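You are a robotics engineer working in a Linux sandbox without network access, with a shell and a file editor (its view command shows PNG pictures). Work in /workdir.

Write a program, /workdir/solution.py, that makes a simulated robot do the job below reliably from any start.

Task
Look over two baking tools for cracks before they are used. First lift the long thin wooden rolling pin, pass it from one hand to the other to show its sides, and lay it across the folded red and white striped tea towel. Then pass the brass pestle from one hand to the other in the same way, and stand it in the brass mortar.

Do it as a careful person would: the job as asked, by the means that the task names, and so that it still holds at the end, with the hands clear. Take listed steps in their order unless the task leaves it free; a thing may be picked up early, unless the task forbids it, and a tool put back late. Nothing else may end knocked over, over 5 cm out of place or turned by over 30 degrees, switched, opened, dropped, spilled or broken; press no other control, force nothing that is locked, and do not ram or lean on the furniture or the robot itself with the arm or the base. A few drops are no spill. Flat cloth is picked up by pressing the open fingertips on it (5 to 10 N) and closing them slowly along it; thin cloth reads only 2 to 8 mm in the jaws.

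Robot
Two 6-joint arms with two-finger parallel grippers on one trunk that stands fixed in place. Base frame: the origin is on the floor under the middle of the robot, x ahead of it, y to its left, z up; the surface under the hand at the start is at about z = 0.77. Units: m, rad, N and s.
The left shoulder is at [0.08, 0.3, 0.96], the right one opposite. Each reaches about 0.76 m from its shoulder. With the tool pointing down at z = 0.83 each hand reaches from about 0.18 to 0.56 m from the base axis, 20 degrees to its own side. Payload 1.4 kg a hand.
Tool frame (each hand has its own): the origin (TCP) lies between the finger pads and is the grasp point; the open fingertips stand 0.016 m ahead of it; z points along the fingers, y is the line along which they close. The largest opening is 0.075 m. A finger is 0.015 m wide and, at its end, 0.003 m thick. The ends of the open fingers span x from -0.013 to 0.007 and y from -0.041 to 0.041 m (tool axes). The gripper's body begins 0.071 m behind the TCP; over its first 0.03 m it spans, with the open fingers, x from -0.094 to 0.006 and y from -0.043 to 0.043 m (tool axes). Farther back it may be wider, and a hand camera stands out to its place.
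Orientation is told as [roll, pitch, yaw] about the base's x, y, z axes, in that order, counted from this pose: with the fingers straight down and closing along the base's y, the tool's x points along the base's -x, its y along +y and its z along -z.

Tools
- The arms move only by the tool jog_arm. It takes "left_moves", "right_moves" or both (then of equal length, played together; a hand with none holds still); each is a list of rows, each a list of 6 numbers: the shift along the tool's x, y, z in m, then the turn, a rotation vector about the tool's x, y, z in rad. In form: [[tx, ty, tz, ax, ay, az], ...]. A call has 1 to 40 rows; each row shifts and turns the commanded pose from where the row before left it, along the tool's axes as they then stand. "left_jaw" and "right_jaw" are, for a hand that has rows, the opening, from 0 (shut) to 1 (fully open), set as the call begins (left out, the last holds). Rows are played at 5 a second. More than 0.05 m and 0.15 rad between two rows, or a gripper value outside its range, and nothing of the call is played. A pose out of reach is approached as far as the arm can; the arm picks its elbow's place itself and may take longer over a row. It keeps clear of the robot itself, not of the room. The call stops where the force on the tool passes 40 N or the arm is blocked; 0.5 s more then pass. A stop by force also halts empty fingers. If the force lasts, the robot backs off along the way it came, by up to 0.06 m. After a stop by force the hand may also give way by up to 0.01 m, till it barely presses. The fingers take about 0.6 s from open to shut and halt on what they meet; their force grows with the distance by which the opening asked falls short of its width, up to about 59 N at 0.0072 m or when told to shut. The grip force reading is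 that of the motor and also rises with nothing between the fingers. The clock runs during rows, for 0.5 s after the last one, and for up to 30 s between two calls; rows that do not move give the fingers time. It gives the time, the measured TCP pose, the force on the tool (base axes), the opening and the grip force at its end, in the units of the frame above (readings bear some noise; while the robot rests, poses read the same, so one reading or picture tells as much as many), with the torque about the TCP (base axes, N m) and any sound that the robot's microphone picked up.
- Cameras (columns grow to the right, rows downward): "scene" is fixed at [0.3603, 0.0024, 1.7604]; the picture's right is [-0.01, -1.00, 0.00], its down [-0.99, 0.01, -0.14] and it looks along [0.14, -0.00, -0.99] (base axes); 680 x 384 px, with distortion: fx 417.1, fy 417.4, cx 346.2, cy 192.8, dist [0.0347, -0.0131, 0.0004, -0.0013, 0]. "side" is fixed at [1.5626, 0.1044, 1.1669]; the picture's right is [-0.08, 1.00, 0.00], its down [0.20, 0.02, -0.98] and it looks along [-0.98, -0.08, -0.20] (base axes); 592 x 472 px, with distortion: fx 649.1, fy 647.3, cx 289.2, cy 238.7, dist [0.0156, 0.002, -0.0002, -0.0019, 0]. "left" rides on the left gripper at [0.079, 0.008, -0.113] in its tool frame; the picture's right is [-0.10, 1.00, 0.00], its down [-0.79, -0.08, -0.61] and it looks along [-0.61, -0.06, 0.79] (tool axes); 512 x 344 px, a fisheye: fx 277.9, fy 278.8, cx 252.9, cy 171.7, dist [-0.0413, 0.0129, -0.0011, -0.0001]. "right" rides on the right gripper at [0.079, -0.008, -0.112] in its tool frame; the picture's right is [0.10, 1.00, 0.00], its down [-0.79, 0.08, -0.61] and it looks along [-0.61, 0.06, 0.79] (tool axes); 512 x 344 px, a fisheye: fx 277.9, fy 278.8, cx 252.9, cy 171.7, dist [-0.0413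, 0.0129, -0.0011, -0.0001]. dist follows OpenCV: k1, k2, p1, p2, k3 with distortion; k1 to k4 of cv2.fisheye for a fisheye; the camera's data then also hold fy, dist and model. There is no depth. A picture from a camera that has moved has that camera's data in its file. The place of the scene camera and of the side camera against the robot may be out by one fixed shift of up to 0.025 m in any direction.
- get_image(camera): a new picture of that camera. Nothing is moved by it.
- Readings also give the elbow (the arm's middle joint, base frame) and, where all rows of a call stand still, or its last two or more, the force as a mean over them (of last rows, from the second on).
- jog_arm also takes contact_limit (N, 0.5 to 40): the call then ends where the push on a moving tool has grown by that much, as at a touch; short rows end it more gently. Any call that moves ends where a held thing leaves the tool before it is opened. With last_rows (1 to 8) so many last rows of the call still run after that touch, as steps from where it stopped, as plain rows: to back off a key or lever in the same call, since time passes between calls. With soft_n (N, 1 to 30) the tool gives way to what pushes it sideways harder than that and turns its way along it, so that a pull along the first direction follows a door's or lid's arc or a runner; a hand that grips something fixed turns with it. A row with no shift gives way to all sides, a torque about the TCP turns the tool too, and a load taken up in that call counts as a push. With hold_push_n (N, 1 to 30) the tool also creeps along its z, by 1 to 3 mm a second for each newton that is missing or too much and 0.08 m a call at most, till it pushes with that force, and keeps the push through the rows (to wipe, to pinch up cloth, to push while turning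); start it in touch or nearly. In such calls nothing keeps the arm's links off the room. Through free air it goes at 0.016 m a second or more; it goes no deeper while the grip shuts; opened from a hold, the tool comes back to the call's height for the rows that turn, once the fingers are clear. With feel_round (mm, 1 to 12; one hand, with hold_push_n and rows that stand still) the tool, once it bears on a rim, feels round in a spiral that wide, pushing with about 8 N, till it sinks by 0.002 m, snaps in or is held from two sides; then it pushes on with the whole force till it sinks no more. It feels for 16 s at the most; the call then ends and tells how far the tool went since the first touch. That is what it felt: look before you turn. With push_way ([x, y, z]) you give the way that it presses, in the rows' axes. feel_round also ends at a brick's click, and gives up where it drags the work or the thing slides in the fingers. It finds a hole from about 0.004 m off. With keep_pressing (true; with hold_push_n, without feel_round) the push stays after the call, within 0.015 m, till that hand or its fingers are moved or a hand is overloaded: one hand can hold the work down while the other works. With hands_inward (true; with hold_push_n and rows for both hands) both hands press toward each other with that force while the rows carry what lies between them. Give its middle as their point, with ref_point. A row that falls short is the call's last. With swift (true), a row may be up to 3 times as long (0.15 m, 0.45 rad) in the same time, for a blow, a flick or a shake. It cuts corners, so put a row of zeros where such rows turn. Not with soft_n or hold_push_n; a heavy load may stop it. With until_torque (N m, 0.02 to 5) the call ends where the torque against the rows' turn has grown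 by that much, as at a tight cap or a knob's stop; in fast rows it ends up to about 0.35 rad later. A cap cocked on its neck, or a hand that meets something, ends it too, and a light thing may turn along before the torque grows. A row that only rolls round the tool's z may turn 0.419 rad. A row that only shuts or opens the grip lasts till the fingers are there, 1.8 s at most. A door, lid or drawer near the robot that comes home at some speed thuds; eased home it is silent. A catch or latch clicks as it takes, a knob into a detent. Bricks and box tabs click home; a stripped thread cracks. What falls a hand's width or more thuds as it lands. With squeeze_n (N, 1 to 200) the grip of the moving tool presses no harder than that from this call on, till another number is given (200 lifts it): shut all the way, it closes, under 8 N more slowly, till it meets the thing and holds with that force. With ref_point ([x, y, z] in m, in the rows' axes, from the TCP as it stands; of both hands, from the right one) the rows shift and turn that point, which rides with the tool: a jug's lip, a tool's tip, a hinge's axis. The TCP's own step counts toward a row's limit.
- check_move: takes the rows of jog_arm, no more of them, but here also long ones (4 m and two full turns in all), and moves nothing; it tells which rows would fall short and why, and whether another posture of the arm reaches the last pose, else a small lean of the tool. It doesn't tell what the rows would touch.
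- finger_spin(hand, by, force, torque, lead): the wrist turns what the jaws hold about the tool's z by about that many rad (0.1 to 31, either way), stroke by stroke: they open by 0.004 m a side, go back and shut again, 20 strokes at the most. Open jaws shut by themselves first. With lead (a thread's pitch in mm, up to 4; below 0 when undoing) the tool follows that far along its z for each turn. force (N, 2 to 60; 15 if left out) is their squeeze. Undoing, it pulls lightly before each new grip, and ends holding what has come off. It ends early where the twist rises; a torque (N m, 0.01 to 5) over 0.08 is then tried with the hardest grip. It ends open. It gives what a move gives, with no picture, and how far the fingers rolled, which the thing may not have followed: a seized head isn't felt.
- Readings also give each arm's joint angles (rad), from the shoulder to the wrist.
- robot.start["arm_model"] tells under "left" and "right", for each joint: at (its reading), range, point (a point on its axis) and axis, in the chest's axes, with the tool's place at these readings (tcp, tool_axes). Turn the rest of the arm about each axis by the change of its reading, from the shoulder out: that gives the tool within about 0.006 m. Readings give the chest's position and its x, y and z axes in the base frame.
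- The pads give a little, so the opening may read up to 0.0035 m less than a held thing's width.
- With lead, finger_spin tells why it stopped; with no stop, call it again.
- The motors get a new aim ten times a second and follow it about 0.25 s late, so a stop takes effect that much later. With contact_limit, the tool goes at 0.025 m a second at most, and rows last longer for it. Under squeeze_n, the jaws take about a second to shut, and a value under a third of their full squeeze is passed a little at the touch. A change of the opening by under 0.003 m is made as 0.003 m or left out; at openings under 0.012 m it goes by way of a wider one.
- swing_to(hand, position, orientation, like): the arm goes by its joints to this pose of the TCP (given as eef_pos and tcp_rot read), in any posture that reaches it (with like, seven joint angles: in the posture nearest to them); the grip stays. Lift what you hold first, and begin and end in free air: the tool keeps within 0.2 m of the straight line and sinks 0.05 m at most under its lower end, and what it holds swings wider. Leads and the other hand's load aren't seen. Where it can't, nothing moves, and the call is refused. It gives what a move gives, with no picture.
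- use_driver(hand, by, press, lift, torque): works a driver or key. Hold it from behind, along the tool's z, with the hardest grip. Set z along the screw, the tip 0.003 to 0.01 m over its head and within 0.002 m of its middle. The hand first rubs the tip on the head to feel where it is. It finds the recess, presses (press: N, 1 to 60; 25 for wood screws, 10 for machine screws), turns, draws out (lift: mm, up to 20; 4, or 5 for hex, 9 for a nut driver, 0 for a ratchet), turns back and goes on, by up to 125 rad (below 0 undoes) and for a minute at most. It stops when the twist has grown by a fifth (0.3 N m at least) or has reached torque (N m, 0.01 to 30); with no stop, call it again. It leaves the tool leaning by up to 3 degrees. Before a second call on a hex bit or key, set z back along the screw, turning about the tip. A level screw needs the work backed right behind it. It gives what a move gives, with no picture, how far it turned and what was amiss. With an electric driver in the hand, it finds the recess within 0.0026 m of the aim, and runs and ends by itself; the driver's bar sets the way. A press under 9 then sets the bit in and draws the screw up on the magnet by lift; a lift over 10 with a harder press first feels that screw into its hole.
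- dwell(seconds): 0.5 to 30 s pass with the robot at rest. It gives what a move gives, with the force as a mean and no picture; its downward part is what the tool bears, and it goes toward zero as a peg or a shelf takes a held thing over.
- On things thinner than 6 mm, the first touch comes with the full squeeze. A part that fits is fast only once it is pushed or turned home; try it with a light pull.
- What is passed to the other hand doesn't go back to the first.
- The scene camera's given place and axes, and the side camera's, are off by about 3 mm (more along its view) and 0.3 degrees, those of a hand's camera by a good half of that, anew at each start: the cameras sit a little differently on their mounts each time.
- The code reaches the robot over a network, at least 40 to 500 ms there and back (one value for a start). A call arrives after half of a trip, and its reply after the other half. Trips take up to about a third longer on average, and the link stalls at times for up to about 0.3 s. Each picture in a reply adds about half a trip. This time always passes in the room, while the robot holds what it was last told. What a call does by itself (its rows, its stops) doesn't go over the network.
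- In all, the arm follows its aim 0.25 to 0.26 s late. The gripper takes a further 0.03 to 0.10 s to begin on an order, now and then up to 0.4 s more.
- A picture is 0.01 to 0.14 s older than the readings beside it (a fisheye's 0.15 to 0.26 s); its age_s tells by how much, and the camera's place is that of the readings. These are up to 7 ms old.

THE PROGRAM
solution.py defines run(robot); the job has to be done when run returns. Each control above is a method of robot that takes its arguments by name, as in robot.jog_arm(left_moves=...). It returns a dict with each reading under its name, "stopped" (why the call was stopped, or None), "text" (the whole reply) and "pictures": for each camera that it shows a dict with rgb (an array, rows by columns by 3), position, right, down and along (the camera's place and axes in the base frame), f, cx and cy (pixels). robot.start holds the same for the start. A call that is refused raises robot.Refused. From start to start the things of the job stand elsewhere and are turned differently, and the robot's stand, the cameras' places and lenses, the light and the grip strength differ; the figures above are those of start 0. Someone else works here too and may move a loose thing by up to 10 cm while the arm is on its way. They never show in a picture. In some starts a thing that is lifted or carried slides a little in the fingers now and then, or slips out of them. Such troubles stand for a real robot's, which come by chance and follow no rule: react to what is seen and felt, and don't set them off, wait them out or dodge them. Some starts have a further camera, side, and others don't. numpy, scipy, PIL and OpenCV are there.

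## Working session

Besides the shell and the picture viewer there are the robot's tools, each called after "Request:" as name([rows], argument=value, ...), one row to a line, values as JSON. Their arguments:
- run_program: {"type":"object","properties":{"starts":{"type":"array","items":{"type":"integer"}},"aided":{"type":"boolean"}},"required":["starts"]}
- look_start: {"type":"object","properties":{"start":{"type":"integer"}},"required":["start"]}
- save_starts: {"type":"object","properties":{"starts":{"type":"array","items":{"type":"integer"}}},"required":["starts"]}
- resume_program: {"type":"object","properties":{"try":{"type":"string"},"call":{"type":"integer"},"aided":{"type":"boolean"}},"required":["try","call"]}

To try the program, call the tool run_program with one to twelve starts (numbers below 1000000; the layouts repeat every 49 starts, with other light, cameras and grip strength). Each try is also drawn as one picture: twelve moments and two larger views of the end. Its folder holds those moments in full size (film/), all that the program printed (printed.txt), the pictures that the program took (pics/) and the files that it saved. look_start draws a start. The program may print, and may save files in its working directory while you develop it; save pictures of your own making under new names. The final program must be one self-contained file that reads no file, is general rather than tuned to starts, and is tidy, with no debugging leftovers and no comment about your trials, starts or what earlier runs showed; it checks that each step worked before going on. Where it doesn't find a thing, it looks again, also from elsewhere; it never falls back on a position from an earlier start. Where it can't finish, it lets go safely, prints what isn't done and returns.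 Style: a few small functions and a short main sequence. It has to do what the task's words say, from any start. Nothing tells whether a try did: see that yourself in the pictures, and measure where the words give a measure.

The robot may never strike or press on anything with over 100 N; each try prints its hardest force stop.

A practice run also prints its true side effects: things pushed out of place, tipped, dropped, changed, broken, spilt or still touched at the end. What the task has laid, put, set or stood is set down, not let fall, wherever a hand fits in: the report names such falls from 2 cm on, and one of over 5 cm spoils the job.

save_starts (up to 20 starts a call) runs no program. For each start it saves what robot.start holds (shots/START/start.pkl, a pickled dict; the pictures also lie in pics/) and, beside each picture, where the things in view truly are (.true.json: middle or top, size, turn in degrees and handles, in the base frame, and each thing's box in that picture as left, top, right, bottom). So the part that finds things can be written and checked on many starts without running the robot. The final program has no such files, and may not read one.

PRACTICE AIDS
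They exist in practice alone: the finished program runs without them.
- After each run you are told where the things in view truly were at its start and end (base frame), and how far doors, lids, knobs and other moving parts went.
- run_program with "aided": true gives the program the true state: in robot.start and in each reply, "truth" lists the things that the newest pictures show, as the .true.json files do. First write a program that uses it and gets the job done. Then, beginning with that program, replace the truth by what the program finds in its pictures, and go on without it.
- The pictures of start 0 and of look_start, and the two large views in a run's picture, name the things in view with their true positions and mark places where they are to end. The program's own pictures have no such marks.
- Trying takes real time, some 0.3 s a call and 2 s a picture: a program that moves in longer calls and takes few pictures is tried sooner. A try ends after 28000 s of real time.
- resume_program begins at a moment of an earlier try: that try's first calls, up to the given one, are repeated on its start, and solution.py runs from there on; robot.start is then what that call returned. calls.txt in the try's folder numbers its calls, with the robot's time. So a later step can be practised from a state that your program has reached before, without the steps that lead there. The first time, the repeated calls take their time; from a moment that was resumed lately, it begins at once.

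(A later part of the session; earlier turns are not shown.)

```bash
cd /workdir && ls . src tools runs | head -120 && wc -l src/*.py && cat src/a_head.py src/b_kin.py
```

```text
.:
pics
runs
shots
solution.py
src
src_010
src_012
start0
tools
view

runs:
004_start0
004_start17
005_start17
005_start35
006_start17
007_start13
008_start17
009_start0
010_start1
010_start21
010_start34
010_start4
010_start6
010_start7
011_start21
011_start34
011_start4
011_start6
011_start7
012_start15
012_start19
012_start25
012_start27
012_start34
012_start6
013_start101
013_start152
013_start203
013_start254
013_start305
013_start356
013_start37
013_start6

src:
a_head.py
b_kin.py
c_see.py
d_plan.py
e_act.py

tools:
__pycache__
bench.py
build.py
carve.py
crop.py
dev2.py
dev3.py
devlib.py
devtail.py
e1.py
ed.py
err.py
err2.py
err3.py
ev.py
kin.py
lib.py
lp.py
mk_tables.py
mont.py
ortho.py
pm.py
rp.py
sol.py
sol_old.py
summ.py
t_c.py
t_ch.py
t_clut.py
t_lag.py
t_loc.py
t_p.py
t_plan.py
t_rep.py
t_see.py
tj.py
tr.py
tsing.py
  146 src/a_head.py
   93 src/b_kin.py
  350 src/c_see.py
  259 src/d_plan.py
  327 src/e_act.py
 1175 total
"""Look over a rolling pin and a pestle: pass each from hand to hand, then lay the pin across
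the tea towel and stand the pestle in the mortar.

All places are reckoned in the frame of the overhead camera. The dots of the tablecloth tie the
hand cameras, and through them the arms, to that frame. The pose of a thing is (middle, axis),
that of a tool (place, axes); a grip is the pose of a thing in the tool's frame.
"""
from copy import copy
from dataclasses import dataclass

import cv2
import numpy as np
from scipy.ndimage import binary_fill_holes, distance_transform_edt, median as labelled_median
from scipy.optimize import least_squares
from scipy.spatial import cKDTree
from scipy.spatial.transform import Rotation, Slerp

TABLE, CLUTTER_TOP = 0.77, 0.86
AHEAD, LEFT, UP = np.eye(3)


@dataclass(eq=False)
class Shape:
    """Half widths r at the stations s along a thing's axis, counted from its middle; the height
    of its middle when it rests, and the station of its centre of mass."""
    name: str
    colour: str
    s: list
    r: list
    height: float
    balance: float = 0.0
    weight: float = 0.0


PIN = Shape("rolling pin", "wood", [-0.21, 0.21], [0.011, 0.011], 0.011, weight=1.1)
PESTLE = Shape("pestle", "brass", [-0.081, -0.075, -0.059, -0.033, 0.057, 0.074, 0.081],
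               [0.008, 0.016, 0.0145, 0.0085, 0.01, 0.012, 0.005], 0.014, -0.013, 4.0)
MORTAR = Shape("mortar", "brass", [-0.0385, -0.022, 0.015, 0.0385], [0.042, 0.036, 0.04, 0.049], 0.0385)
TOWEL = Shape("tea towel", "red", [-0.08, 0.08], [0.08, 0.08], 0.0085)
TOWEL_TOP, MORTAR_FLOOR = TABLE + 2 * TOWEL.height, TABLE + 0.017


class Trouble(Exception):
    """A step did not work out."""


class NoWay(Trouble):
    """A step cannot be planned as things are."""


# ---------------------------------------------------------------- geometry

def length(v):
    return np.sqrt(np.einsum("...i,...i->...", v, v))


def unit(v):
    return v / (length(v)[..., None] + 1e-12)


def vector(*parts):
    return np.stack(np.broadcast_arrays(*parts), -1)


def level(heading):
    return vector(np.cos(heading), np.sin(heading), 0.0)


def ramp(value, low, high):
    return np.clip((value - low) / (high - low), 0, 1)


def spin(turn):
    return Rotation.from_rotvec(turn).as_matrix()


def twist(R):
    return Rotation.from_matrix(R).as_rotvec()


def back(R):
    return np.swapaxes(R, -1, -2)


def apply(R, v):
    return np.einsum("...ij,...j->...i", R, v)


def about(axis, angle):
    """Rotation matrices about a coordinate axis."""
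    R, i, j = np.zeros(np.shape(angle) + (3, 3)), (axis + 1) % 3, (axis + 2) % 3
    R[..., axis, axis] = 1
    R[..., i, i] = R[..., j, j] = np.cos(angle)
    R[..., j, i], R[..., i, j] = np.sin(angle), -np.sin(angle)
    return R


def frame(axis, toward):
    across = unit(np.cross(axis, toward))
    return np.stack(np.broadcast_arrays(axis, across, np.cross(axis, across)), -1)


def grip_at(station, lean, way):
    """The grip at `station` of a rod, with the fingers leaning along it. The sign of `way` tells
    which of its ends lies on the camera's side."""
    axis = np.copysign(1, way)[..., None] * vector(-np.cos(lean), 0.0, np.sin(lean))
    return -station[..., None] * axis, axis


def holding(grip, pose, toward):
    """The tool that holds a thing at `pose`, its fingers pointing as near `toward` as can be."""
    axes = frame(pose[1], toward) @ back(frame(grip[1], UP))
    return pose[0] - apply(axes, grip[0]), axes


def carried(grip, tool):
    return tool[0] + apply(tool[1], grip[0]), apply(tool[1], grip[1])


def in_hand(pose, tool):
    return apply(back(tool[1]), pose[0] - tool[0]), apply(back(tool[1]), pose[1])


def outside(*excess):
    """Signed distance to a box, from the excess over its size along each of its axes."""
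    return np.sqrt(sum(np.maximum(e, 0) ** 2 for e in excess)) + np.minimum(np.maximum.reduce(excess), 0)


def apart(balls, others):
    """The gap between each ball (x, y, z, radius) and the nearest of the others."""
    a, b = balls[..., :3], others[..., :3]
    square = length(a)[..., None] ** 2 + length(b)[..., None, :] ** 2 - 2 * a @ back(b)
    return (np.sqrt(abs(square)) - others[..., None, :, 3]).min(-1) - balls[..., 3]


def placed(balls, place, axes):
    centres = place[..., None, :] + balls[:, :3] @ back(axes)
    return vector(*np.moveaxis(centres, -1, 0), balls[:, 3])


def rod_balls(shape, pose):
    stations = np.linspace(shape.s[0] + 0.009, shape.s[-1] - 0.009, int(shape.s[-1] / 0.009))
    centres = pose[0][..., None, :] + stations[:, None] * pose[1][..., None, :]
    return vector(*np.moveaxis(centres, -1, 0), np.interp(stations, shape.s, shape.r))


# ---------------------------------------------------------------- the arms

# The elbow is kept well short of straight, where the arm loses control of it.
LIMITS = np.array([[-2.5, -1.535, 0.52, -1.535, -1.535, -2.059], [2.5, 2.059, 3.054, 1.535, 1.535, 2.059]])
JOINT_AXES = (2, 1, 1, 1, 0, 2)
LINKS = np.array([[20, 0, 0], [0, 0, 264], [-60, 0, 245], [0, 0, 74], [0, 0, 0], [44, 0, 166.4]]) / 1000
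CAMERA, JAWS = np.array([0.079, 0, -0.113]), 0.075

# Balls (x, y, z, radius in mm) that cover a finger, with y counted from its pad, and the links.
FINGER = np.array([[0, 2, 10, 6], [-3, 5, -2, 9], [-17, 5, -8, 9], [-3, 9, -18, 11], [-30, 9, -22, 11],
                   [-5, 12, -38, 13], [-45, 12, -38, 13], [-7, 12, -60, 14], [-40, 12, -60, 14],
                   [-64, 12, -50, 13], [-85, 12, -64, 14]]) / 1000
COVER = {1: [[0, 0, z, 50] for z in (0, -66, -132, -198)],
         2: [[0, 0, z, 46] for z in (0, -61, -122, -184)],
         3: [[0, 0, 0, 42], [-60, 0, 0, 42]],
         5: [[x, y, -88, 22] for x in (-14, -46, -78) for y in (-24, 24)]
         + [[-44, 0, -125, 42], [15, 0, -124, 10], [45, 0, -124, 10], [85, 0, -120, 22]]}


class Arm:
    """An arm and what it holds. Its joints read with offsets and its root is shifted; this error
    is learnt from the hand camera."""

    def __init__(self, hand, reply):
        self.hand, self.side = hand, 1 if hand == "left" else -1
        self.root = np.array([0.06, 0.3 * self.side, 0.96])
        self.error, self.fixes = np.zeros(9), []
        self.load = self.other = None
        self.read(reply)
        self.aim = self.joints

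    def read(self, reply):
        q, sign = reply[self.hand + "_joint angles"], -self.side
        self.joints = np.array([sign * q[0], q[1], q[3], q[4], sign * (q[5] - np.pi / 2), sign * q[6]])
        self.gap = reply[self.hand + "_finger_gap"]

    def chain(self, joints, error):
        """The far end and the axes of each link."""
        place, axes, frames = self.root + error[6:], np.eye(3), []
        for axis, link, angle in zip(JOINT_AXES, LINKS, np.moveaxis(joints + error[:6], -1, 0)):
            axes = axes @ about(axis, angle)
            place = place + axes @ link
            frames.append((place, axes))
        return frames

    def tool(self, joints=None):
        return self.chain(self.joints if joints is None else joints, self.error)[-1]

    def as_read(self, joints):
        return self.chain(joints, np.zeros(9))[-1]

    def reach(self, place, axes):
        """Joint readings for tool poses; NaN where the arm is too short."""
        x, y, z = np.moveaxis(place - axes @ LINKS[5] - self.root - self.error[6:], -1, 0)
        yaw = np.arctan2(y, x)
        hand = about(2, -yaw) @ axes
        pitch = np.arctan2(hand[..., 0, 2], hand[..., 2, 2]) % (2 * np.pi)
        out = np.hypot(x, y) - LINKS[0, 0] - LINKS[3, 2] * np.sin(pitch)
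        up = z - LINKS[3, 2] * np.cos(pitch)
        upper, fore = length(LINKS[1:3])
        with np.errstate(invalid="ignore"):
            bend = np.arccos((out ** 2 + up ** 2 - upper ** 2 - fore ** 2) / (2 * upper * fore))
        shoulder = np.arctan2(out, up) - np.arctan2(fore * np.sin(bend), upper + fore * np.cos(bend))
        elbow = bend - np.arctan2(LINKS[2, 0], LINKS[2, 2])
        swivel, roll = -np.arcsin(hand[..., 1, 2].clip(-1, 1)), np.arctan2(hand[..., 1, 0], hand[..., 1, 1])
        return vector(yaw, shoulder, elbow, pitch - shoulder - elbow, swivel, roll) - self.error[:6]

    def balls(self, joints, gap):
        """Balls that cover the links and, last, the fingers."""
        frames, finger = self.chain(joints, self.error), FINGER + [0, gap / 2, 0, 0]
        parts = [placed(np.array(balls) / 1000, *frames[link]) for link, balls in COVER.items()]
        return np.concatenate(parts + [placed(finger * [1, sign, 1, 1], *frames[5]) for sign in (1, -1)], -2)

    def body(self):
        """Balls that cover the arm and its load as they are now."""
        load = [rod_balls(self.load[0], carried(self.load[1], self.tool()))] if self.load else []
        return np.concatenate([self.balls(self.joints, self.gap)] + load)

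    def learn(self, place, axes, covariance):
        """Take in a true pose of the tool at the present joints; the newest counts most."""
        self.fixes.append((self.joints, place, axes, covariance))
        joints, places, turns, covariances = map(np.array, zip(*self.fixes))
        doubt = np.r_[np.full(len(joints) - 1, 3.0), 1][:, None, None] * np.diag(np.repeat([0.001, 0.004], 3))
        weights = np.linalg.inv(np.linalg.cholesky(covariances + doubt ** 2))

        def misses(error):
            p, R = self.chain(joints, error)[-1]
            return np.r_[apply(weights, np.c_[p - places, twist(R @ back(turns))]).ravel(),
                         error / [0.03, 0.03, 0.03, 0.05, 0.05, 0.05, 0.02, 0.02, 0.012]]

        self.error = least_squares(misses, self.error, x_scale=0.01).x
```

```bash
cd /workdir && cat src/c_see.py
```

```text
# ---------------------------------------------------------------- pictures

CELL = 0.0025
GRID = np.stack(np.meshgrid(np.arange(0.1, 1.05, CELL), np.arange(-0.65, 0.6, CELL), indexing="ij"), -1)


def disc(size):
    return cv2.getStructuringElement(cv2.MORPH_ELLIPSE, (int(size) | 1, int(size) | 1))


def morph(image, operation, size):
    return cv2.morphologyEx(image.astype(np.float32), operation, disc(size))


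def blur(image, sigma):
    return cv2.GaussianBlur(image.astype(np.float32), (0, 0), sigma)


class View:
    """A picture with its camera, and its colours as log ratios to the cloth's white."""

    def __init__(self, picture):
        self.place = np.array(picture["position"], float)
        self.axes = np.array([picture["right"], picture["down"], picture["along"]], float).T
        self.focal = np.array([picture["f"], picture.get("fy", picture["f"])])
        self.centre = np.array([picture["cx"], picture["cy"]])
        self.lens = np.r_[picture.get("dist", []), np.zeros(5)][:5]
        self.fisheye, self.anchored = picture.get("model") == "fisheye", True
        rgb = blur(picture["rgb"], 0.6) + 6
        pale = (rgb.min(2) > 0.72 * rgb.max(2)) & (rgb.min(2) > 0.5 * np.percentile(rgb, 90))
        tone = np.log(rgb / np.median(rgb[pale] if pale.any() else rgb.reshape(-1, 3), 0))
        self.red, self.yellow, self.light = tone[..., 0] - tone[..., 1], tone[..., 1] - tone[..., 2], tone[..., 1]
        self.sight = self.unproject(np.indices(rgb.shape[1::-1]).T.astype(float))
        self.hidden = (self.light < -0.7) & (abs(self.red) < 0.2) & (self.yellow < 0.15)

    def bend(self, angle):
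        return np.polyval(np.r_[self.lens[3::-1], 1], angle ** 2)

    def project(self, points):
        x, y, z = np.moveaxis((points - self.place) @ self.axes, -1, 0)
        if self.fisheye:
            radius = np.hypot(x, y) + 1e-12
            angle = np.minimum(np.arctan2(radius, z), 1.5)
            return vector(x, y) * (angle * self.bend(angle) / radius)[..., None] * self.focal + self.centre
        k1, k2, p1, p2, k3 = self.lens
        x, y = np.clip([x, y] / np.maximum(z, 1e-3), -1.3, 1.3)
        q = x * x + y * y
        gain = 1 + q * (k1 + q * (k2 + q * k3)) + 2 * (p1 * y + p2 * x)
        return vector(x * gain + p2 * q, y * gain + p1 * q) * self.focal + self.centre

    def unproject(self, pixels):
        """Rays in the camera's axes."""
        plane = (pixels - self.centre) / self.focal
        if self.fisheye:
            angle = radius = length(plane) + 1e-12
            for _ in range(4):
                angle = radius / self.bend(angle)
            return np.dstack([plane * (np.sin(angle) / radius)[..., None], np.cos(angle)])
        plane = cv2.undistortPoints(plane.reshape(-1, 1, 2), np.eye(3), self.lens).reshape(plane.shape)
        return unit(vector(plane[..., 0], plane[..., 1], 1.0))

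    def carry(self, pivot, shift, turn):
        self.place, self.axes = pivot + shift + turn @ (self.place - pivot), turn @ self.axes

    def covered(self, balls):
        """The pixels that look at any of the balls."""
        towards = (balls[:, :3] - self.place) @ self.axes
        clear = length(towards) > balls[:, 3] + 0.03
        tangent = np.sqrt(length(towards[clear]) ** 2 - balls[clear, 3] ** 2)
        return (self.sight.astype(np.float32) @ (towards[clear].T / tangent).astype(np.float32) > 1).any(-1)

    def from_above(self, image, z):
        """The image laid onto GRID at height z; zero where the camera does not see it well."""
        points = vector(GRID[..., 0], GRID[..., 1], z)
        uv = self.project(points).astype(np.float32)
        steep = length(points - self.place) < 3 * (self.place[2] - z)
        return cv2.remap(image.astype(np.float32), uv[..., 0], uv[..., 1], cv2.INTER_LINEAR) * steep

    def evidence(self, colour, scale=0.0, slender=False):
        """+1 where the colour shows, -1 where it does not, 0 where the view is blocked. Streaks of
        glare tell nothing either, nor do wide patches if the thing is slender. `scale` is in px/m."""
        hue = self.red / np.maximum(self.yellow, 0.01)
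        wood = ramp(self.yellow, 0.06, 0.2) * ramp(hue, 0.6, 0.75) * ramp(hue, 1.9, 1.4)
        brass = ramp(self.yellow, 0.1, 0.3) * ramp(hue, -0.15, 0.0) * ramp(hue, 0.7, 0.55)
        red = ramp(self.red - np.maximum(self.yellow, 0), 0.3, 0.6)
        match, blocked = {"wood": wood, "brass": brass, "red": red}[colour], self.hidden
        if colour == "brass":
            match = morph(match, cv2.MORPH_CLOSE, 7 if self.fisheye else 3)
            blocked = blocked | (self.light > 0.35) | binary_fill_holes(match > 0.5)
        if colour == "red":
            blocked = blocked | (np.maximum(wood, brass) > 0.5)
        blocked = (blocked | (morph(match > 0.5, cv2.MORPH_CLOSE, 0.011 * scale) > 0)) & (match < 0.5)
        if slender:
            blocked |= morph(match > 0.5, cv2.MORPH_OPEN, 0.047 * scale) > 0
        return (2 * match - 1) * ~blocked


def on_table(place, rays):
    """Where rays meet the table, as complex numbers."""
    points = place + rays * ((TABLE - place[..., 2:]) / np.minimum(rays[..., 2:], -0.02))
    return points[..., 0] + 1j * points[..., 1]


# ---------------------------------------------------------------- the tablecloth

def dot_rays(view):
    """Rays to the red dots of the tablecloth."""
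    bump = morph(blur(view.red - 0.6 * np.maximum(view.yellow, 0), 0.5), cv2.MORPH_TOPHAT, 41 if view.fisheye else 13)
    count, labels, boxes, _ = cv2.connectedComponentsWithStats((bump > 0.25).astype(np.uint8))
    dots = []
    for label, (x, y, w, h, area) in enumerate(boxes):
        if not 6 <= area <= 1500 or min(x, y, bump.shape[1] - x - w, bump.shape[0] - y - h) == 0:
            continue
        box = np.s_[y:y + h, x:x + w]
        rays, weights = view.sight[box][labels[box] == label] @ view.axes.T, bump[box][labels[box] == label] - 0.2
        points = on_table(view.place, rays)
        narrow, wide = 4 * np.sqrt(abs(np.linalg.eigvalsh(np.cov(points.real, points.imag))))
        if rays[:, 2].max() < -0.12 and narrow > 0.007 and wide < min(0.026, 2.2 * narrow):
            dots.append(unit(weights @ rays))
    return np.reshape(dots, (-1, 3))


def find_lattice(view):
    """Step and origin (complex numbers) of the square lattice of dots, or None."""
    dots = on_table(view.place, dot_rays(view))
    if len(dots) < 20:
        return None
    points, middle = vector(dots.real, dots.imag), dots.mean()
    gaps, nearest = cKDTree(points).query(points, 5)
    steps, pitch = (dots[nearest[:, 1:]] - dots[:, None]).ravel(), np.median(gaps[:, 1:3])
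    step = pitch * np.exp(0.25j * np.angle(np.sum(steps[abs(abs(steps) / pitch - 1) < 0.1] ** 4)))
    cells = (dots[np.argsort(abs(dots - middle))[:25]] - middle) / step
    phase = np.angle(np.exp(2j * np.pi * vector(cells.real, cells.imag)).sum(0)) / (2 * np.pi)
    origin = middle + step * complex(*phase)
    for reach in (0.25, 0.4, 0.8):
        cells = (dots - origin) / step
        good = (abs(cells - np.round(cells)) < 0.1) & (abs(dots - origin) < reach)
        if good.sum() < 6:
            return None
        step, origin = np.polyfit(np.round(cells[good]), dots[good], 1)
    return step, origin


def register(view, lattice, pivot, spread):
    """The shift and the turn about `pivot` that put the view's dots on the lattice, with their
    covariance, or None. `spread` is the likely size of the turn."""
    step, origin = lattice
    rays = dot_rays(view)
    rays = rays[abs(on_table(view.place, rays) - complex(*view.place[:2])) < 0.6]
    if len(rays) < 8:
        return None

    def cast(x):
        R = spin(x[..., 3:])
        place, turned = (pivot + x[..., :3] + apply(R, view.place - pivot))[..., None, :], rays @ back(R)
        return place, turned, (on_table(place, turned) - origin) / step

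    def misses(x, cells):
        place, turned, _ = cast(x)
        nodes = np.round(cells) * step + origin
        return (unit(vector(nodes.real, nodes.imag, TABLE) - place) - turned) * view.focal[0]

    tries = np.random.default_rng(0).normal(size=(8000, 6)) * [0, 0, 0.004, spread, spread, 1.4 * spread]
    cells = cast(tries)[2]
    waves = np.exp(2j * np.pi * np.stack([cells.real, cells.imag])) @ -rays[:, 2]
    best = np.argmax(abs(waves).sum(0))
    slip = complex(*np.angle(waves[:, best])) / (2 * np.pi) * step
    x = tries[best] - [slip.real, slip.imag, 0, 0, 0, 0]
    for _ in range(3):
        cells = cast(x)[2]
        result = least_squares(lambda y: np.r_[misses(y, cells).ravel(), y / spread / np.repeat([0.6, 2], 3)],
                               x, loss="cauchy", f_scale=1.5, x_scale=0.01)
        x = result.x
    if (length(misses(x, cast(x)[2])) < 1.5).sum() < max(8, 0.6 * len(rays)) or length(x[:3]) > spread:
        return None
    return x[:3], spin(x[3:]), np.linalg.inv(result.jac.T @ result.jac)


def bare_cloth(views, lattice):
    """The cells of GRID in which some view shows the cloth's pattern."""
    cells = (GRID[..., 0] + 1j * GRID[..., 1] - lattice[1]) / lattice[0]
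    label = (cells.real % 1 * 24).astype(int) % 24 * 24 + (cells.imag % 1 * 24).astype(int) % 24
    plain = [view.from_above((abs(view.yellow) < 0.12) & ~view.hidden, TABLE) > 0.9 for view in views]

    def detail(maps):
        return np.dstack([(layer - blur(layer, 3)).clip(-0.05, 0.05) for layer in maps])

    def common(one, other):
        return blur((one * other).sum(-1), 3) + 1e-4

    maps = [[view.from_above(layer, TABLE) for layer in (view.red, 0.4 * view.light)] for view in views]
    pattern = detail([labelled_median(layer[plain[0]], label[plain[0]], np.arange(24 * 24))[label] for layer in maps[0]])
    alike = [common(seen, pattern) > 0.7 * np.sqrt(common(seen, seen) * common(pattern, pattern)) for seen in map(detail, maps)]
    return np.logical_and(alike, plain).any(0)


# ---------------------------------------------------------------- finding things

RESTING = np.array([0.02, 0.02, 0.001, 0.004, 0.004, 0.2])
STANDING = np.array([0.01, 0.01, 0.003, 0.2, 0.2, 0.2])
HELD = np.array([0.015, 0.002, 0.015, 0.02, 0.15, 0.02])
SEEN = 0.25


def depth_inside(shape, middle, axis, place, rays):
    """How far (m) each ray passes inside the outline of a turned thing."""
    s, r = np.array(shape.s)[:, None], np.array(shape.r)[:, None]
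    offset, cos = middle - place, rays @ axis
    sin = np.sqrt(np.maximum(1 - cos ** 2, 1e-6))
    aside = abs(rays @ np.cross(axis, offset)) / sin
    along = (cos * (rays @ offset) - axis @ offset) / sin
    body = np.minimum(np.interp(along / sin, shape.s, shape.r) - aside, s[-1] * sin - abs(along))
    squash = r * np.maximum(abs(cos), 0.02)
    x, y = aside / r, (along - s * sin) / squash
    size = np.hypot(x, y)
    return np.maximum(body, ((1 - size) * size / (np.hypot(x / r, y / squash) + 1e-9)).max(0))


def clues(view, shape, point, others):
    """The view's evidence for a thing near `point`, without the other things of its colour."""
    distance = np.clip(length(point - view.place), 0.1, 0.2 if view.fisheye else None)
    evidence = view.evidence(shape.colour, view.focal[0] / distance, shape is PIN)
    for other, pose in others.items():
        if other is not shape and other.colour == shape.colour:
            near = view.covered(np.r_[pose[0], other.s[-1] + 0.03][None])
            evidence[near] *= depth_inside(other, *pose, view.place, view.sight[near] @ view.axes.T) < -0.003
    return evidence


def sighting(view, evidence, shape, pose):
    """The camera's place, rays near the thing's expected outline, the evidence of each, and their
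    spacing at the thing."""
    near, stride = view.covered(rod_balls(shape, pose) + [0, 0, 0, 0.03]) & (evidence != 0), 1 + view.fisheye
    if view.fisheye:
        near[::2] = near[:, ::2] = False
    return view.place, view.sight[near] @ view.axes.T, evidence[near], stride * length(pose[0] - view.place) / view.focal[0]


def fit(shape, pose, spread, views, others, axes=np.eye(3)):
    """Fit a thing's outline to the views, from `pose`. `spread` holds the likely shifts along and
    turns about `axes`. Returns the pose and its merit: about 1 for each view that shows all of it."""
    def moved(x):
        return pose[0] + axes @ (x * spread)[:3], spin(axes @ (x * spread)[3:]) @ pose[1]

    x, maps = np.zeros(6), [clues(view, shape, pose[0], others) for view in views]
    for soft in (0.006, 0.003, 0.0):
        seen = [sighting(view, evidence, shape, moved(x)) for view, evidence in zip(views, maps)]

        def misfit(y):
            trial = moved(y)
            return np.concatenate([(np.tanh(depth_inside(shape, *trial, place, rays) / max(soft, min(spacing, 0.003))) - shows) / 2
                                   for place, rays, shows, spacing in seen] + [y])

        x = least_squares(misfit, x, max_nfev=10, ftol=1e-4, xtol=1e-3).x
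    inside = np.concatenate([shows[depth_inside(shape, *moved(x), place, rays) > 0] * spacing ** 2
                             for place, rays, shows, spacing in seen])
    return moved(x), np.minimum(inside, 2.5 * inside).sum() / (4 * np.mean(shape.r) * shape.s[-1])


def likeliest(shape, poses, doubts, views, others):
    """The one of many poses that lies on most of the thing's colour, less its doubt."""
    ring = np.array([[s, 0.6 * r * y, 0.6 * r * z, 0] for s, _, _, r in rod_balls(shape, (0 * UP, AHEAD))
                     for y, z in ((-1, 0), (1, 0), (0, -1), (0, 1))])
    points, point = placed(ring, poses[0], frame(poses[1], UP + 1e-3 * LEFT))[..., :3], poses[0][np.argmin(doubts)]
    scores = sum(cv2.remap(clues(view, shape, point, others), view.project(points).astype(np.float32), None, cv2.INTER_LINEAR)
                 for view in views)
    best = np.argmax(scores.mean(1) - doubts)
    return poses[0][best], poses[1][best]


def search(evidence, shape, headings, bonus=0.0):
    """Best (score, place, heading) for a thing's footprint in a map over GRID."""
    offsets = np.arange(-int(1.5 * shape.s[-1] / CELL) - 4, int(1.5 * shape.s[-1] / CELL) + 5) * CELL
    best = (-np.inf,)
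    for heading in headings:
        cells = (offsets[:, None] + 1j * offsets) * np.exp(-1j * heading)
        stencil = abs(cells) < 0.045 if shape is MORTAR else abs(cells.imag) < np.interp(cells.real, shape.s, shape.r, 0, 0)
        score = cv2.filter2D(evidence, -1, stencil.astype(np.float32) / stencil.sum(), borderType=cv2.BORDER_CONSTANT) + bonus
        if score.max() > best[0]:
            best = score.max(), GRID[np.unravel_index(score.argmax(), score.shape)], heading
    return best


def find_towel(views, before):
    """The pose of the striped square, or None. Later views only fill in what the earlier ones
    do not show, and the pose from before stands unless another fits clearly better."""
    total = np.zeros(GRID.shape[:2], np.float32)
    for view in views:
        evidence = view.from_above(view.evidence("red"), TOWEL_TOP)
        stripes = morph(evidence, cv2.MORPH_CLOSE, 0.022 / CELL)
        striped = morph((stripes > 0.5) & (evidence < 0), cv2.MORPH_DILATE, 0.05 / CELL)
        total += np.where(stripes > 0, stripes * striped, stripes * (0.3 if view.fisheye else 1)) * (1 - abs(total))
    distance = 0.0 if before is None else length(GRID - before[0][:2])
    score, place, heading = search(total, TOWEL, np.radians(np.arange(0, 90, 5)), -ramp(distance, 0.13, 0.5))
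    if before is not None and total[on_towel(vector(GRID[..., 0], GRID[..., 1], TABLE), before)].mean() > max(score - 0.1, 0.15):
        return before
    return (np.r_[place, TABLE + TOWEL.height], level(heading)) if score > 0.4 else None


def on_towel(point, towel, margin=0.0):
    return abs((point - towel[0]) @ frame(towel[1], UP))[..., :2].max(-1) < TOWEL.s[-1] - margin


def find_resting(shape, view, views, others):
    """Fits to the views of the mortar or a lying rod, at the likeliest place in one of them."""
    z, stride = TABLE + shape.height, {PIN: 2, PESTLE: 5, MORTAR: 180}[shape]
    evidence = view.from_above(view.evidence(shape.colour, view.focal[0] / (view.place[2] - z), shape is not MORTAR), z)
    score, place, heading = search(evidence, shape, np.radians(np.arange(0, 180, stride)))
    middle = np.r_[place, z]
    if shape is not MORTAR and TOWEL in others and on_towel(middle, others[TOWEL]):
        middle += (view.place - middle) * (TOWEL_TOP - TABLE) / (view.place[2] - z)
    guesses = {MORTAR: [UP], PIN: [level(heading)], PESTLE: [level(heading), -level(heading)]}[shape]
    return [fit(shape, (middle, axis), RESTING, views, others) for axis in guesses if score > 0.2]


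def find_standing(views, others):
    """The best fit of the pestle in the mortar, upright or leaning on the rim."""
    foot = np.r_[others[MORTAR][0][:2], MORTAR_FLOOR]
    lean, heading = (part.ravel() for part in np.meshgrid(np.arange(0, 1, 0.1), np.radians(np.arange(0, 360, 6))))
    axes = unit(UP + lean[:, None] * level(heading))
    guess = likeliest(PESTLE, (foot + PESTLE.s[-1] * axes, axes), 0.1 * lean, views, others)
    pose, merit = fit(PESTLE, guess, STANDING, views, others)
    return pose, merit * (length(pose[0] + PESTLE.s[0] * pose[1] - foot) < 0.035)


def find_held(shape, grip, tool, views, others):
    """The grip as it is seen, or None: the rod may have slid or swung between the pads."""
    lean, slid = (part.ravel() for part in np.meshgrid(np.arange(-100, 101) * 0.015, np.arange(-4, 5) * 0.01))
    grips = apply(about(1, lean), grip[0] + slid[:, None] * grip[1]), apply(about(1, lean), grip[1])
    guess = likeliest(shape, carried(grips, tool), 0.3 * abs(lean) ** 0.5 + 3 * abs(slid), views, others)
    pose, merit = fit(shape, guess, HELD, views, others, tool[1])
    return in_hand(pose, tool) if merit > SEEN else None


def locate(shape, views, others, before):
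    """The pose of a thing that is not held, or None. Where it was before is preferred a little."""
    if shape is TOWEL:
        return find_towel(views, before)
    fits = []
    if before is not None:
        pose, merit = fit(shape, before, RESTING, views, others)
        fits.append((pose, merit + 0.1 * (length(pose[0] - before[0]) < 0.015)))
    if shape is PESTLE and MORTAR in others:
        fits.append(find_standing(views, others))
    for view in views:
        fits += find_resting(shape, view, views, others)
        if any(merit > 0.8 for _, merit in fits):
            break
    pose, merit = max(fits, key=lambda found: found[1], default=(None, 0.0))
    return pose if merit > SEEN else None
```

```bash
cd /workdir && cat src/d_plan.py
```

```text
# ---------------------------------------------------------------- planning

TRUNK = [([0.08, 0, 0.868], [0.12, 0.42, 0.028]), ([0, 0, 1.2], [0.06, 0.06, 0.5])]
OPENING, BLOCKED = 0.05, 1000.0
MARGINS = np.array([0.3, 0.3, 0.12, 0.3, 0.3, 0.3])
FINGERTIPS = np.array([[x, y * (OPENING / 2 + 0.003), 0.017, 0] for x in (-0.008, 0.007) for y in (-1, 1)])


class Table:
    """The things of the job where they rest, and maps of the table top and the clutter on it."""

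    def __init__(self):
        self.poses = {}
        self.clutter, self.edge = np.full((2, *GRID.shape[:2]), -0.01)

    def chart(self, views, lattice):
        """Whatever is not bare cloth, a known thing or beyond the table's edge counts as clutter."""
        def signed(mask):
            return (distance_transform_edt(mask) - distance_transform_edt(~mask)) * CELL

        free = bare_cloth(views, lattice)
        hull = cv2.convexHull(cv2.findNonZero(morph(free, cv2.MORPH_OPEN, 0.04 / CELL).astype(np.uint8)))
        self.edge = signed(cv2.fillConvexPoly(np.zeros(free.shape, np.uint8), hull, 1) > 0)
        for view in views:
            free |= (self.edge < 0.025) & (view.from_above(view.yellow > 0.1 if view.fisheye else view.light < 9, TABLE) > 0.5)
        points = vector(GRID[..., 0], GRID[..., 1], TABLE)
        for shape, pose in self.poses.items():
            for z in (0.0, shape.height, 2 * pose[0][2] - 2 * TABLE):
                free |= self.distance(shape, points + (views[0].place - points) * z / (views[0].place[2] - TABLE)) < 0.022
        self.clutter = signed(morph(free, cv2.MORPH_CLOSE, 0.015 / CELL) > 0) - 0.008

    def without(self, shape):
        rest = copy(self)
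        rest.poses = {other: pose for other, pose in self.poses.items() if other is not shape}
        return rest

    @staticmethod
    def at(chart, points):
        cell = ((points[..., :2] - GRID[0, 0]) / CELL).round().astype(int).clip(0, np.array(chart.shape) - 1)
        return chart[cell[..., 0], cell[..., 1]]

    def distance(self, shape, points, wall=1.0):
        middle, axis = self.poses[shape]
        along, across, third = np.moveaxis((points - middle) @ frame(axis, UP + 1e-3 * AHEAD), -1, 0)
        if shape is TOWEL:
            return outside(abs(along) - shape.s[-1], abs(across) - shape.r[0], abs(third) - shape.height)
        radial = np.hypot(across, third) - np.interp(along, shape.s, shape.r)
        return outside(np.maximum(radial, -radial - wall), abs(along) - shape.s[-1])

    def room(self, balls):
        """The gap between each ball and the table, whatever is on it and the robot's trunk.
        Clutter is only roughly known, so it never quite bars the way."""
        points = balls[..., :3]
        clutter = outside(self.at(self.clutter, points), points[..., 2] - CLUTTER_TOP)
        gaps = [points[..., 2] - TABLE, np.maximum(clutter, balls[..., 3] - 0.004)]
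        gaps += [outside(*np.moveaxis(abs(points - middle) - half, -1, 0)) for middle, half in TRUNK]
        gaps += [self.distance(shape, points, 0.007 if shape is MORTAR else 1.0) for shape in self.poses]
        return np.minimum.reduce(gaps) - balls[..., 3]

    def hazard(self, points):
        """How bad a place it is to hold something over: near the edge, or near other things."""
        below = points * [1, 1, 0] + TABLE * UP
        gaps = [self.at(self.clutter, below)] + [self.distance(shape, below) for shape in self.poses if shape is not TOWEL]
        return 5 * ramp(self.at(self.edge, below), 0.15, 0.0) + sum(3 * ramp(gap, 0.12, 0.0) ** 2 for gap in gaps)


def strain(table, arm, joints, gap, load=None, partner=None):
    """What it costs to stand so near the joints' ends, the things around and the partner's balls."""
    slack = np.minimum(joints - LIMITS[0], LIMITS[1] - joints)
    cost, fits = np.full(slack.shape[:-1], np.inf), (slack > 0).all(-1)
    balls = arm.balls(joints[fits], gap)
    room, links = np.full(balls.shape[:-1], np.inf), balls.shape[1] - 2 * len(FINGER)
    if load:
        grip = [np.broadcast_to(part, fits.shape + (3,))[fits] for part in load[1]]
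        rod = rod_balls(load[0], carried(grip, arm.tool(joints[fits])))
        room = np.concatenate([room, apart(rod, balls[:, :links])], 1)
        balls = np.concatenate([balls, rod], 1)
    if partner is not None:
        room = np.minimum(room, apart(balls, partner if partner.ndim == 2 else partner[fits]))
    room = np.minimum(room, table.room(balls))
    cost[fits] = ((np.maximum(1 - room / 0.04, 0) ** 3).sum(1) + 12 * ramp(room[:, :links].min(1), 0.025, -0.005) ** 2
                  + 2 * ramp(room.min(1), 0.0, -0.005) ** 2 + BLOCKED * (room.min(1) < -0.005)
                  + 8 * (ramp(slack[fits], MARGINS, 0) ** 3).sum(1))
    return cost


def cheapest(trial, bounds, count=2500, rounds=5):
    """Evolve parameters within their bounds to the least cost. trial(*parameters) gives the costs
    and further arrays; those of the best are returned."""
    random, (low, high) = np.random.default_rng(0), np.array(bounds, float).T
    x = np.vstack([(low + high) / 2, random.uniform(low, high, (3 * count, len(low)))])
    for size in 0.12 * 0.55 ** np.arange(rounds):
        elite = x[np.argsort(trial(*x.T)[0])[:max(count // 80, 5)]]
        young = random.choice(elite, count // 3) + random.normal(size=(count // 3, len(low))) * size * (high - low)
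        x = np.vstack([elite, young.clip(low, high)])
    results = trial(*x.T)
    return [result[np.argmin(results[0])] for result in results]


def travel_cost(arm, joints):
    return 0.4 * np.nan_to_num(length(joints - arm.joints))


def plan_way(table, arm, joints, gap, load, distance):
    """The joints at the far end of the freest straight way out from `joints`."""
    place, axes = arm.tool(joints)

    def trial(*direction):
        way = unit(vector(*direction))
        path = arm.reach(place + way[:, None] * np.linspace(0, distance, 9)[1:, None], axes)
        cost = strain(table, arm, path, gap, load, arm.other.body())
        return np.minimum(cost, 100 + cost / 100).mean(1) + 4 * (way @ axes[:, 1]) ** 2 - way @ (UP - axes[:, 2]), path[:, -1]

    cost, end = cheapest(trial, [(-1, 1)] * 3, 150, 4)
    if not np.isfinite(cost):
        raise NoWay(f"the {arm.hand} hand has no straight way there")
    return end


def plan_route(table, arm, goal):
    """A joint path to the goal, bent where it has to be, and with room for the load to sag."""
    t = np.linspace(0, 1, 26)[:, None]

    def trial(*bends):
        first, second = vector(*bends[:6])[:, None], vector(*bends[6:])[:, None]
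        path = arm.joints + t * (goal - arm.joints) + np.sin(np.pi * t) * first + np.sin(2 * np.pi * t) * second
        cost = strain(table, arm, path[:, 1:-1], arm.gap, arm.load, arm.other.body()).sum(1)
        if arm.load:
            sagging = rod_balls(arm.load[0], carried(arm.load[1], arm.tool(path[:, 1:-1]))) - [0, 0, 0.05, 0]
            cost += ramp(table.room(sagging).min(2), 0.02, -0.02).sum(1)
        return cost + 6 * (length(first) + 2 * length(second))[:, 0], cost, path

    _, cost, path = trial(*np.zeros((12, 1)))
    if cost[0] < 4:
        return path[0]
    _, cost, path = cheapest(trial, [(-0.6, 0.6)] * 6 + [(-0.2, 0.2)] * 6, 100)
    if cost > BLOCKED:
        raise NoWay(f"the {arm.hand} arm has no free way")
    return path


def plan_take(table, arm, shape, stations, leans, ways):
    """Cost and joints of the best grasp on a lying rod, with the fingertips down beside it."""
    pose = table.poses[shape]

    def trial(station, lean, way, tilt):
        toward = tilt[:, None] * np.cross(UP, pose[1]) - UP
        place, axes = holding(grip_at(station, lean, way), pose, toward)
        depth = (placed(FINGERTIPS, place, axes)[..., 2].min(1) - pose[0][2] + shape.height) / axes[:, 2, 2]
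        joints = arm.reach(place - depth[:, None] * axes[..., 2], axes)
        return (strain(table, arm, joints, OPENING) + travel_cost(arm, joints) + (tilt / 0.08) ** 2 + ((lean - np.mean(leans)) / 0.4) ** 2
                + ((station - np.mean(stations)) / np.ptp(stations) * 12) ** 2), joints

    return cheapest(trial, [stations, leans, ways, (-0.3, 0.3)])


def plan_put(table, arm, shape, rest, bounds, grip=None):
    """Cost, joints and grip to set a rod down. rest(*parameters) gives its pose, the way to point
    the fingers and a cost; without a grip, the best one is sought too."""
    def trial(station, lean, way, *parameters):
        held = grip or grip_at(station, lean, way)
        pose, toward, cost = rest(*parameters)
        joints = arm.reach(*holding(held, pose, toward))
        cost = cost + strain(table, arm, joints, OPENING, (shape, held)) + travel_cost(arm, joints)
        if grip is None:
            cost = cost + ((station - np.mean(stations)) / np.ptp(stations) * 3) ** 2 + ((lean - np.mean(leans)) / 0.4) ** 2
        return cost, joints, *np.broadcast_arrays(*held, joints[:, :3])[:2]

    stations, leans, ways = PUTTING_GRIPS[shape]
    cost, joints, *held = cheapest(trial, [stations, leans, ways] + bounds)
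    return cost, joints, held


def lying_at(table, arm, shape, centre, play, steepest=0.0):
    """Ways to lay a rod down within `play` of `centre`, well away from the other things; the
    pestle with its head to the arm, as it has to lie to be taken for standing up. If it cannot
    be held level, one end may be set down first."""
    def rest(x, y, heading, tilt, steep):
        rise = steepest * (ramp(steep, 0.5, 1) - ramp(-steep, 0.5, 1))
        axis = np.sqrt(1 - rise ** 2)[:, None] * level(heading) + rise[:, None] * UP
        middle = centre + vector(x, y, shape.height + abs(rise) * shape.s[-1])
        cost = (6 * (x * x + y * y) / play ** 2 + (tilt / 0.15) ** 2 + 200 * abs(rise)
                + 50 * ramp(table.at(table.edge, middle), 0.07, 0.0))
        if shape is PESTLE:
            cost = cost - 5 * (axis * unit(middle - arm.root)).sum(1)
        for other in {MORTAR, PESTLE} & set(table.poses) - {shape}:
            gap = table.distance(other, rod_balls(shape, (middle, axis))[..., :3]).min(1)
            cost = cost + 8 * ramp(gap, 0.14, 0.0) ** 2
        return (middle, axis), tilt[:, None] * np.cross(UP, axis) - UP, cost

    return rest, [(-play, play), (-play, play), (-4, 4), (-0.5, 0.5), (-1, 1)]


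def standing_in(table, arm):
    """Ways to stand the pestle in the mortar; off centre or leaning only where reach demands it."""
    floor = np.r_[table.poses[MORTAR][0][:2], MORTAR_FLOOR]
    inward = unit((arm.root - floor) * [1, 1, 0])

    def rest(offset, tilt, heading):
        axis = unit(UP + np.maximum(tilt, 0)[:, None] * inward)
        middle = floor + offset[:, None] * inward + PESTLE.s[-1] * axis
        return (middle, axis), level(heading), (offset / 0.006) ** 2 + 150 * np.maximum(tilt, 0)

    return rest, [(0, 0.012), (-0.4, 0.3), (-2, 2)]


def plan_goal(table, arm, shape, grip=None):
    if shape is PESTLE:
        return plan_put(table, arm, shape, *standing_in(table, arm), grip)
    return plan_put(table, arm, shape, *lying_at(table, arm, shape, np.r_[table.poses[TOWEL][0][:2], TOWEL_TOP], 0.025), grip)


def plan_meeting(table, giver, grip):
    """Joints of the giver and the taker at which the taker gets this grip, low over the table."""
    taker, (shape, given) = giver.other, giver.load

    def trial(x, y, z, heading, slope, giver_roll, taker_roll):
        pose = vector(x, y, z), unit(level(heading) + np.tan(slope)[:, None] * UP)
        around = frame(pose[1], UP)
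        tools = [holding(held, pose, apply(around, vector(0.0, np.sin(roll), np.cos(roll))))
                 for held, roll in ((given, giver_roll), (grip, taker_roll))]
        giving, taking = giver.reach(*tools[0]), taker.reach(*tools[1])
        waiting = taker.reach(tools[1][0] - 0.07 * tools[1][1][..., 2], tools[1][1])
        fits = np.all([((q > LIMITS[0]) & (q < LIMITS[1])).all(1) for q in (giving, taking, waiting)], 0)
        cost, mine = np.full(len(x), np.inf), giver.balls(giving[fits], OPENING)
        cost[fits] = (strain(table, giver, giving[fits], giver.gap, giver.load)
                      + strain(table, taker, taking[fits], OPENING, (shape, grip), mine)
                      + strain(table, taker, waiting[fits], OPENING, None, mine))
        cost += (travel_cost(giver, giving) + travel_cost(taker, taking) + ((z - 0.9) / 0.04) ** 2
                 + table.hazard(pose[0]) + 2 * np.cos(giver_roll - taker_roll) ** 4)
        return cost, giving, taking

    cost, giving, taking = cheapest(trial, [(0.35, 0.65), (-0.2, 0.2), (0.88, 1.05), (-4, 4), (-0.6, 1.2),
                                            (-2.2, 2.2), (-2.2, 2.2)], 4000, 6)
    if cost > BLOCKED:
        raise NoWay(f"the hands cannot meet at the {shape.name}")
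    return giving, taking


def plan_watch(table, arm, point, along):
    """Joints from which the hand camera sees a point between the fingers, best along a given line."""
    gaze = unit(UP - 0.5 * AHEAD)

    def trial(distance, heading, slope):
        look = unit(level(heading) - slope[:, None] * UP)
        axes = frame(look, -UP) @ frame(gaze, AHEAD).T
        joints = arm.reach(point - distance[:, None] * look - axes @ CAMERA, axes)
        return (3 * strain(table, arm, joints, JAWS, None, arm.other.body()) + travel_cost(arm, joints)
                + ((distance - 0.38) / 0.05) ** 2 + ((slope - 0.55) / 0.3) ** 2 - 4 * abs(level(heading) @ along)), joints

    cost, joints = cheapest(trial, [(0.3, 0.6), (-2, 2), (0.3, 1.2)], 600)
    return joints if cost < BLOCKED else arm.joints


# Stations, leans and ways of the grips with which a rod is first lifted, and last set down.
LIFTING_GRIPS = {PIN: [(-0.17, 0.17), (-0.4, 0.8), (-1, 1)], PESTLE: [(-0.05, 0.018), (-0.2, 1.1), (-1, 1)]}
PUTTING_GRIPS = {PIN: [(0.085, 0.14), (-0.1, 0.55), (-1, 1)], PESTLE: [(0.028, 0.042), (-0.25, 0.15), (1, 1)]}
```

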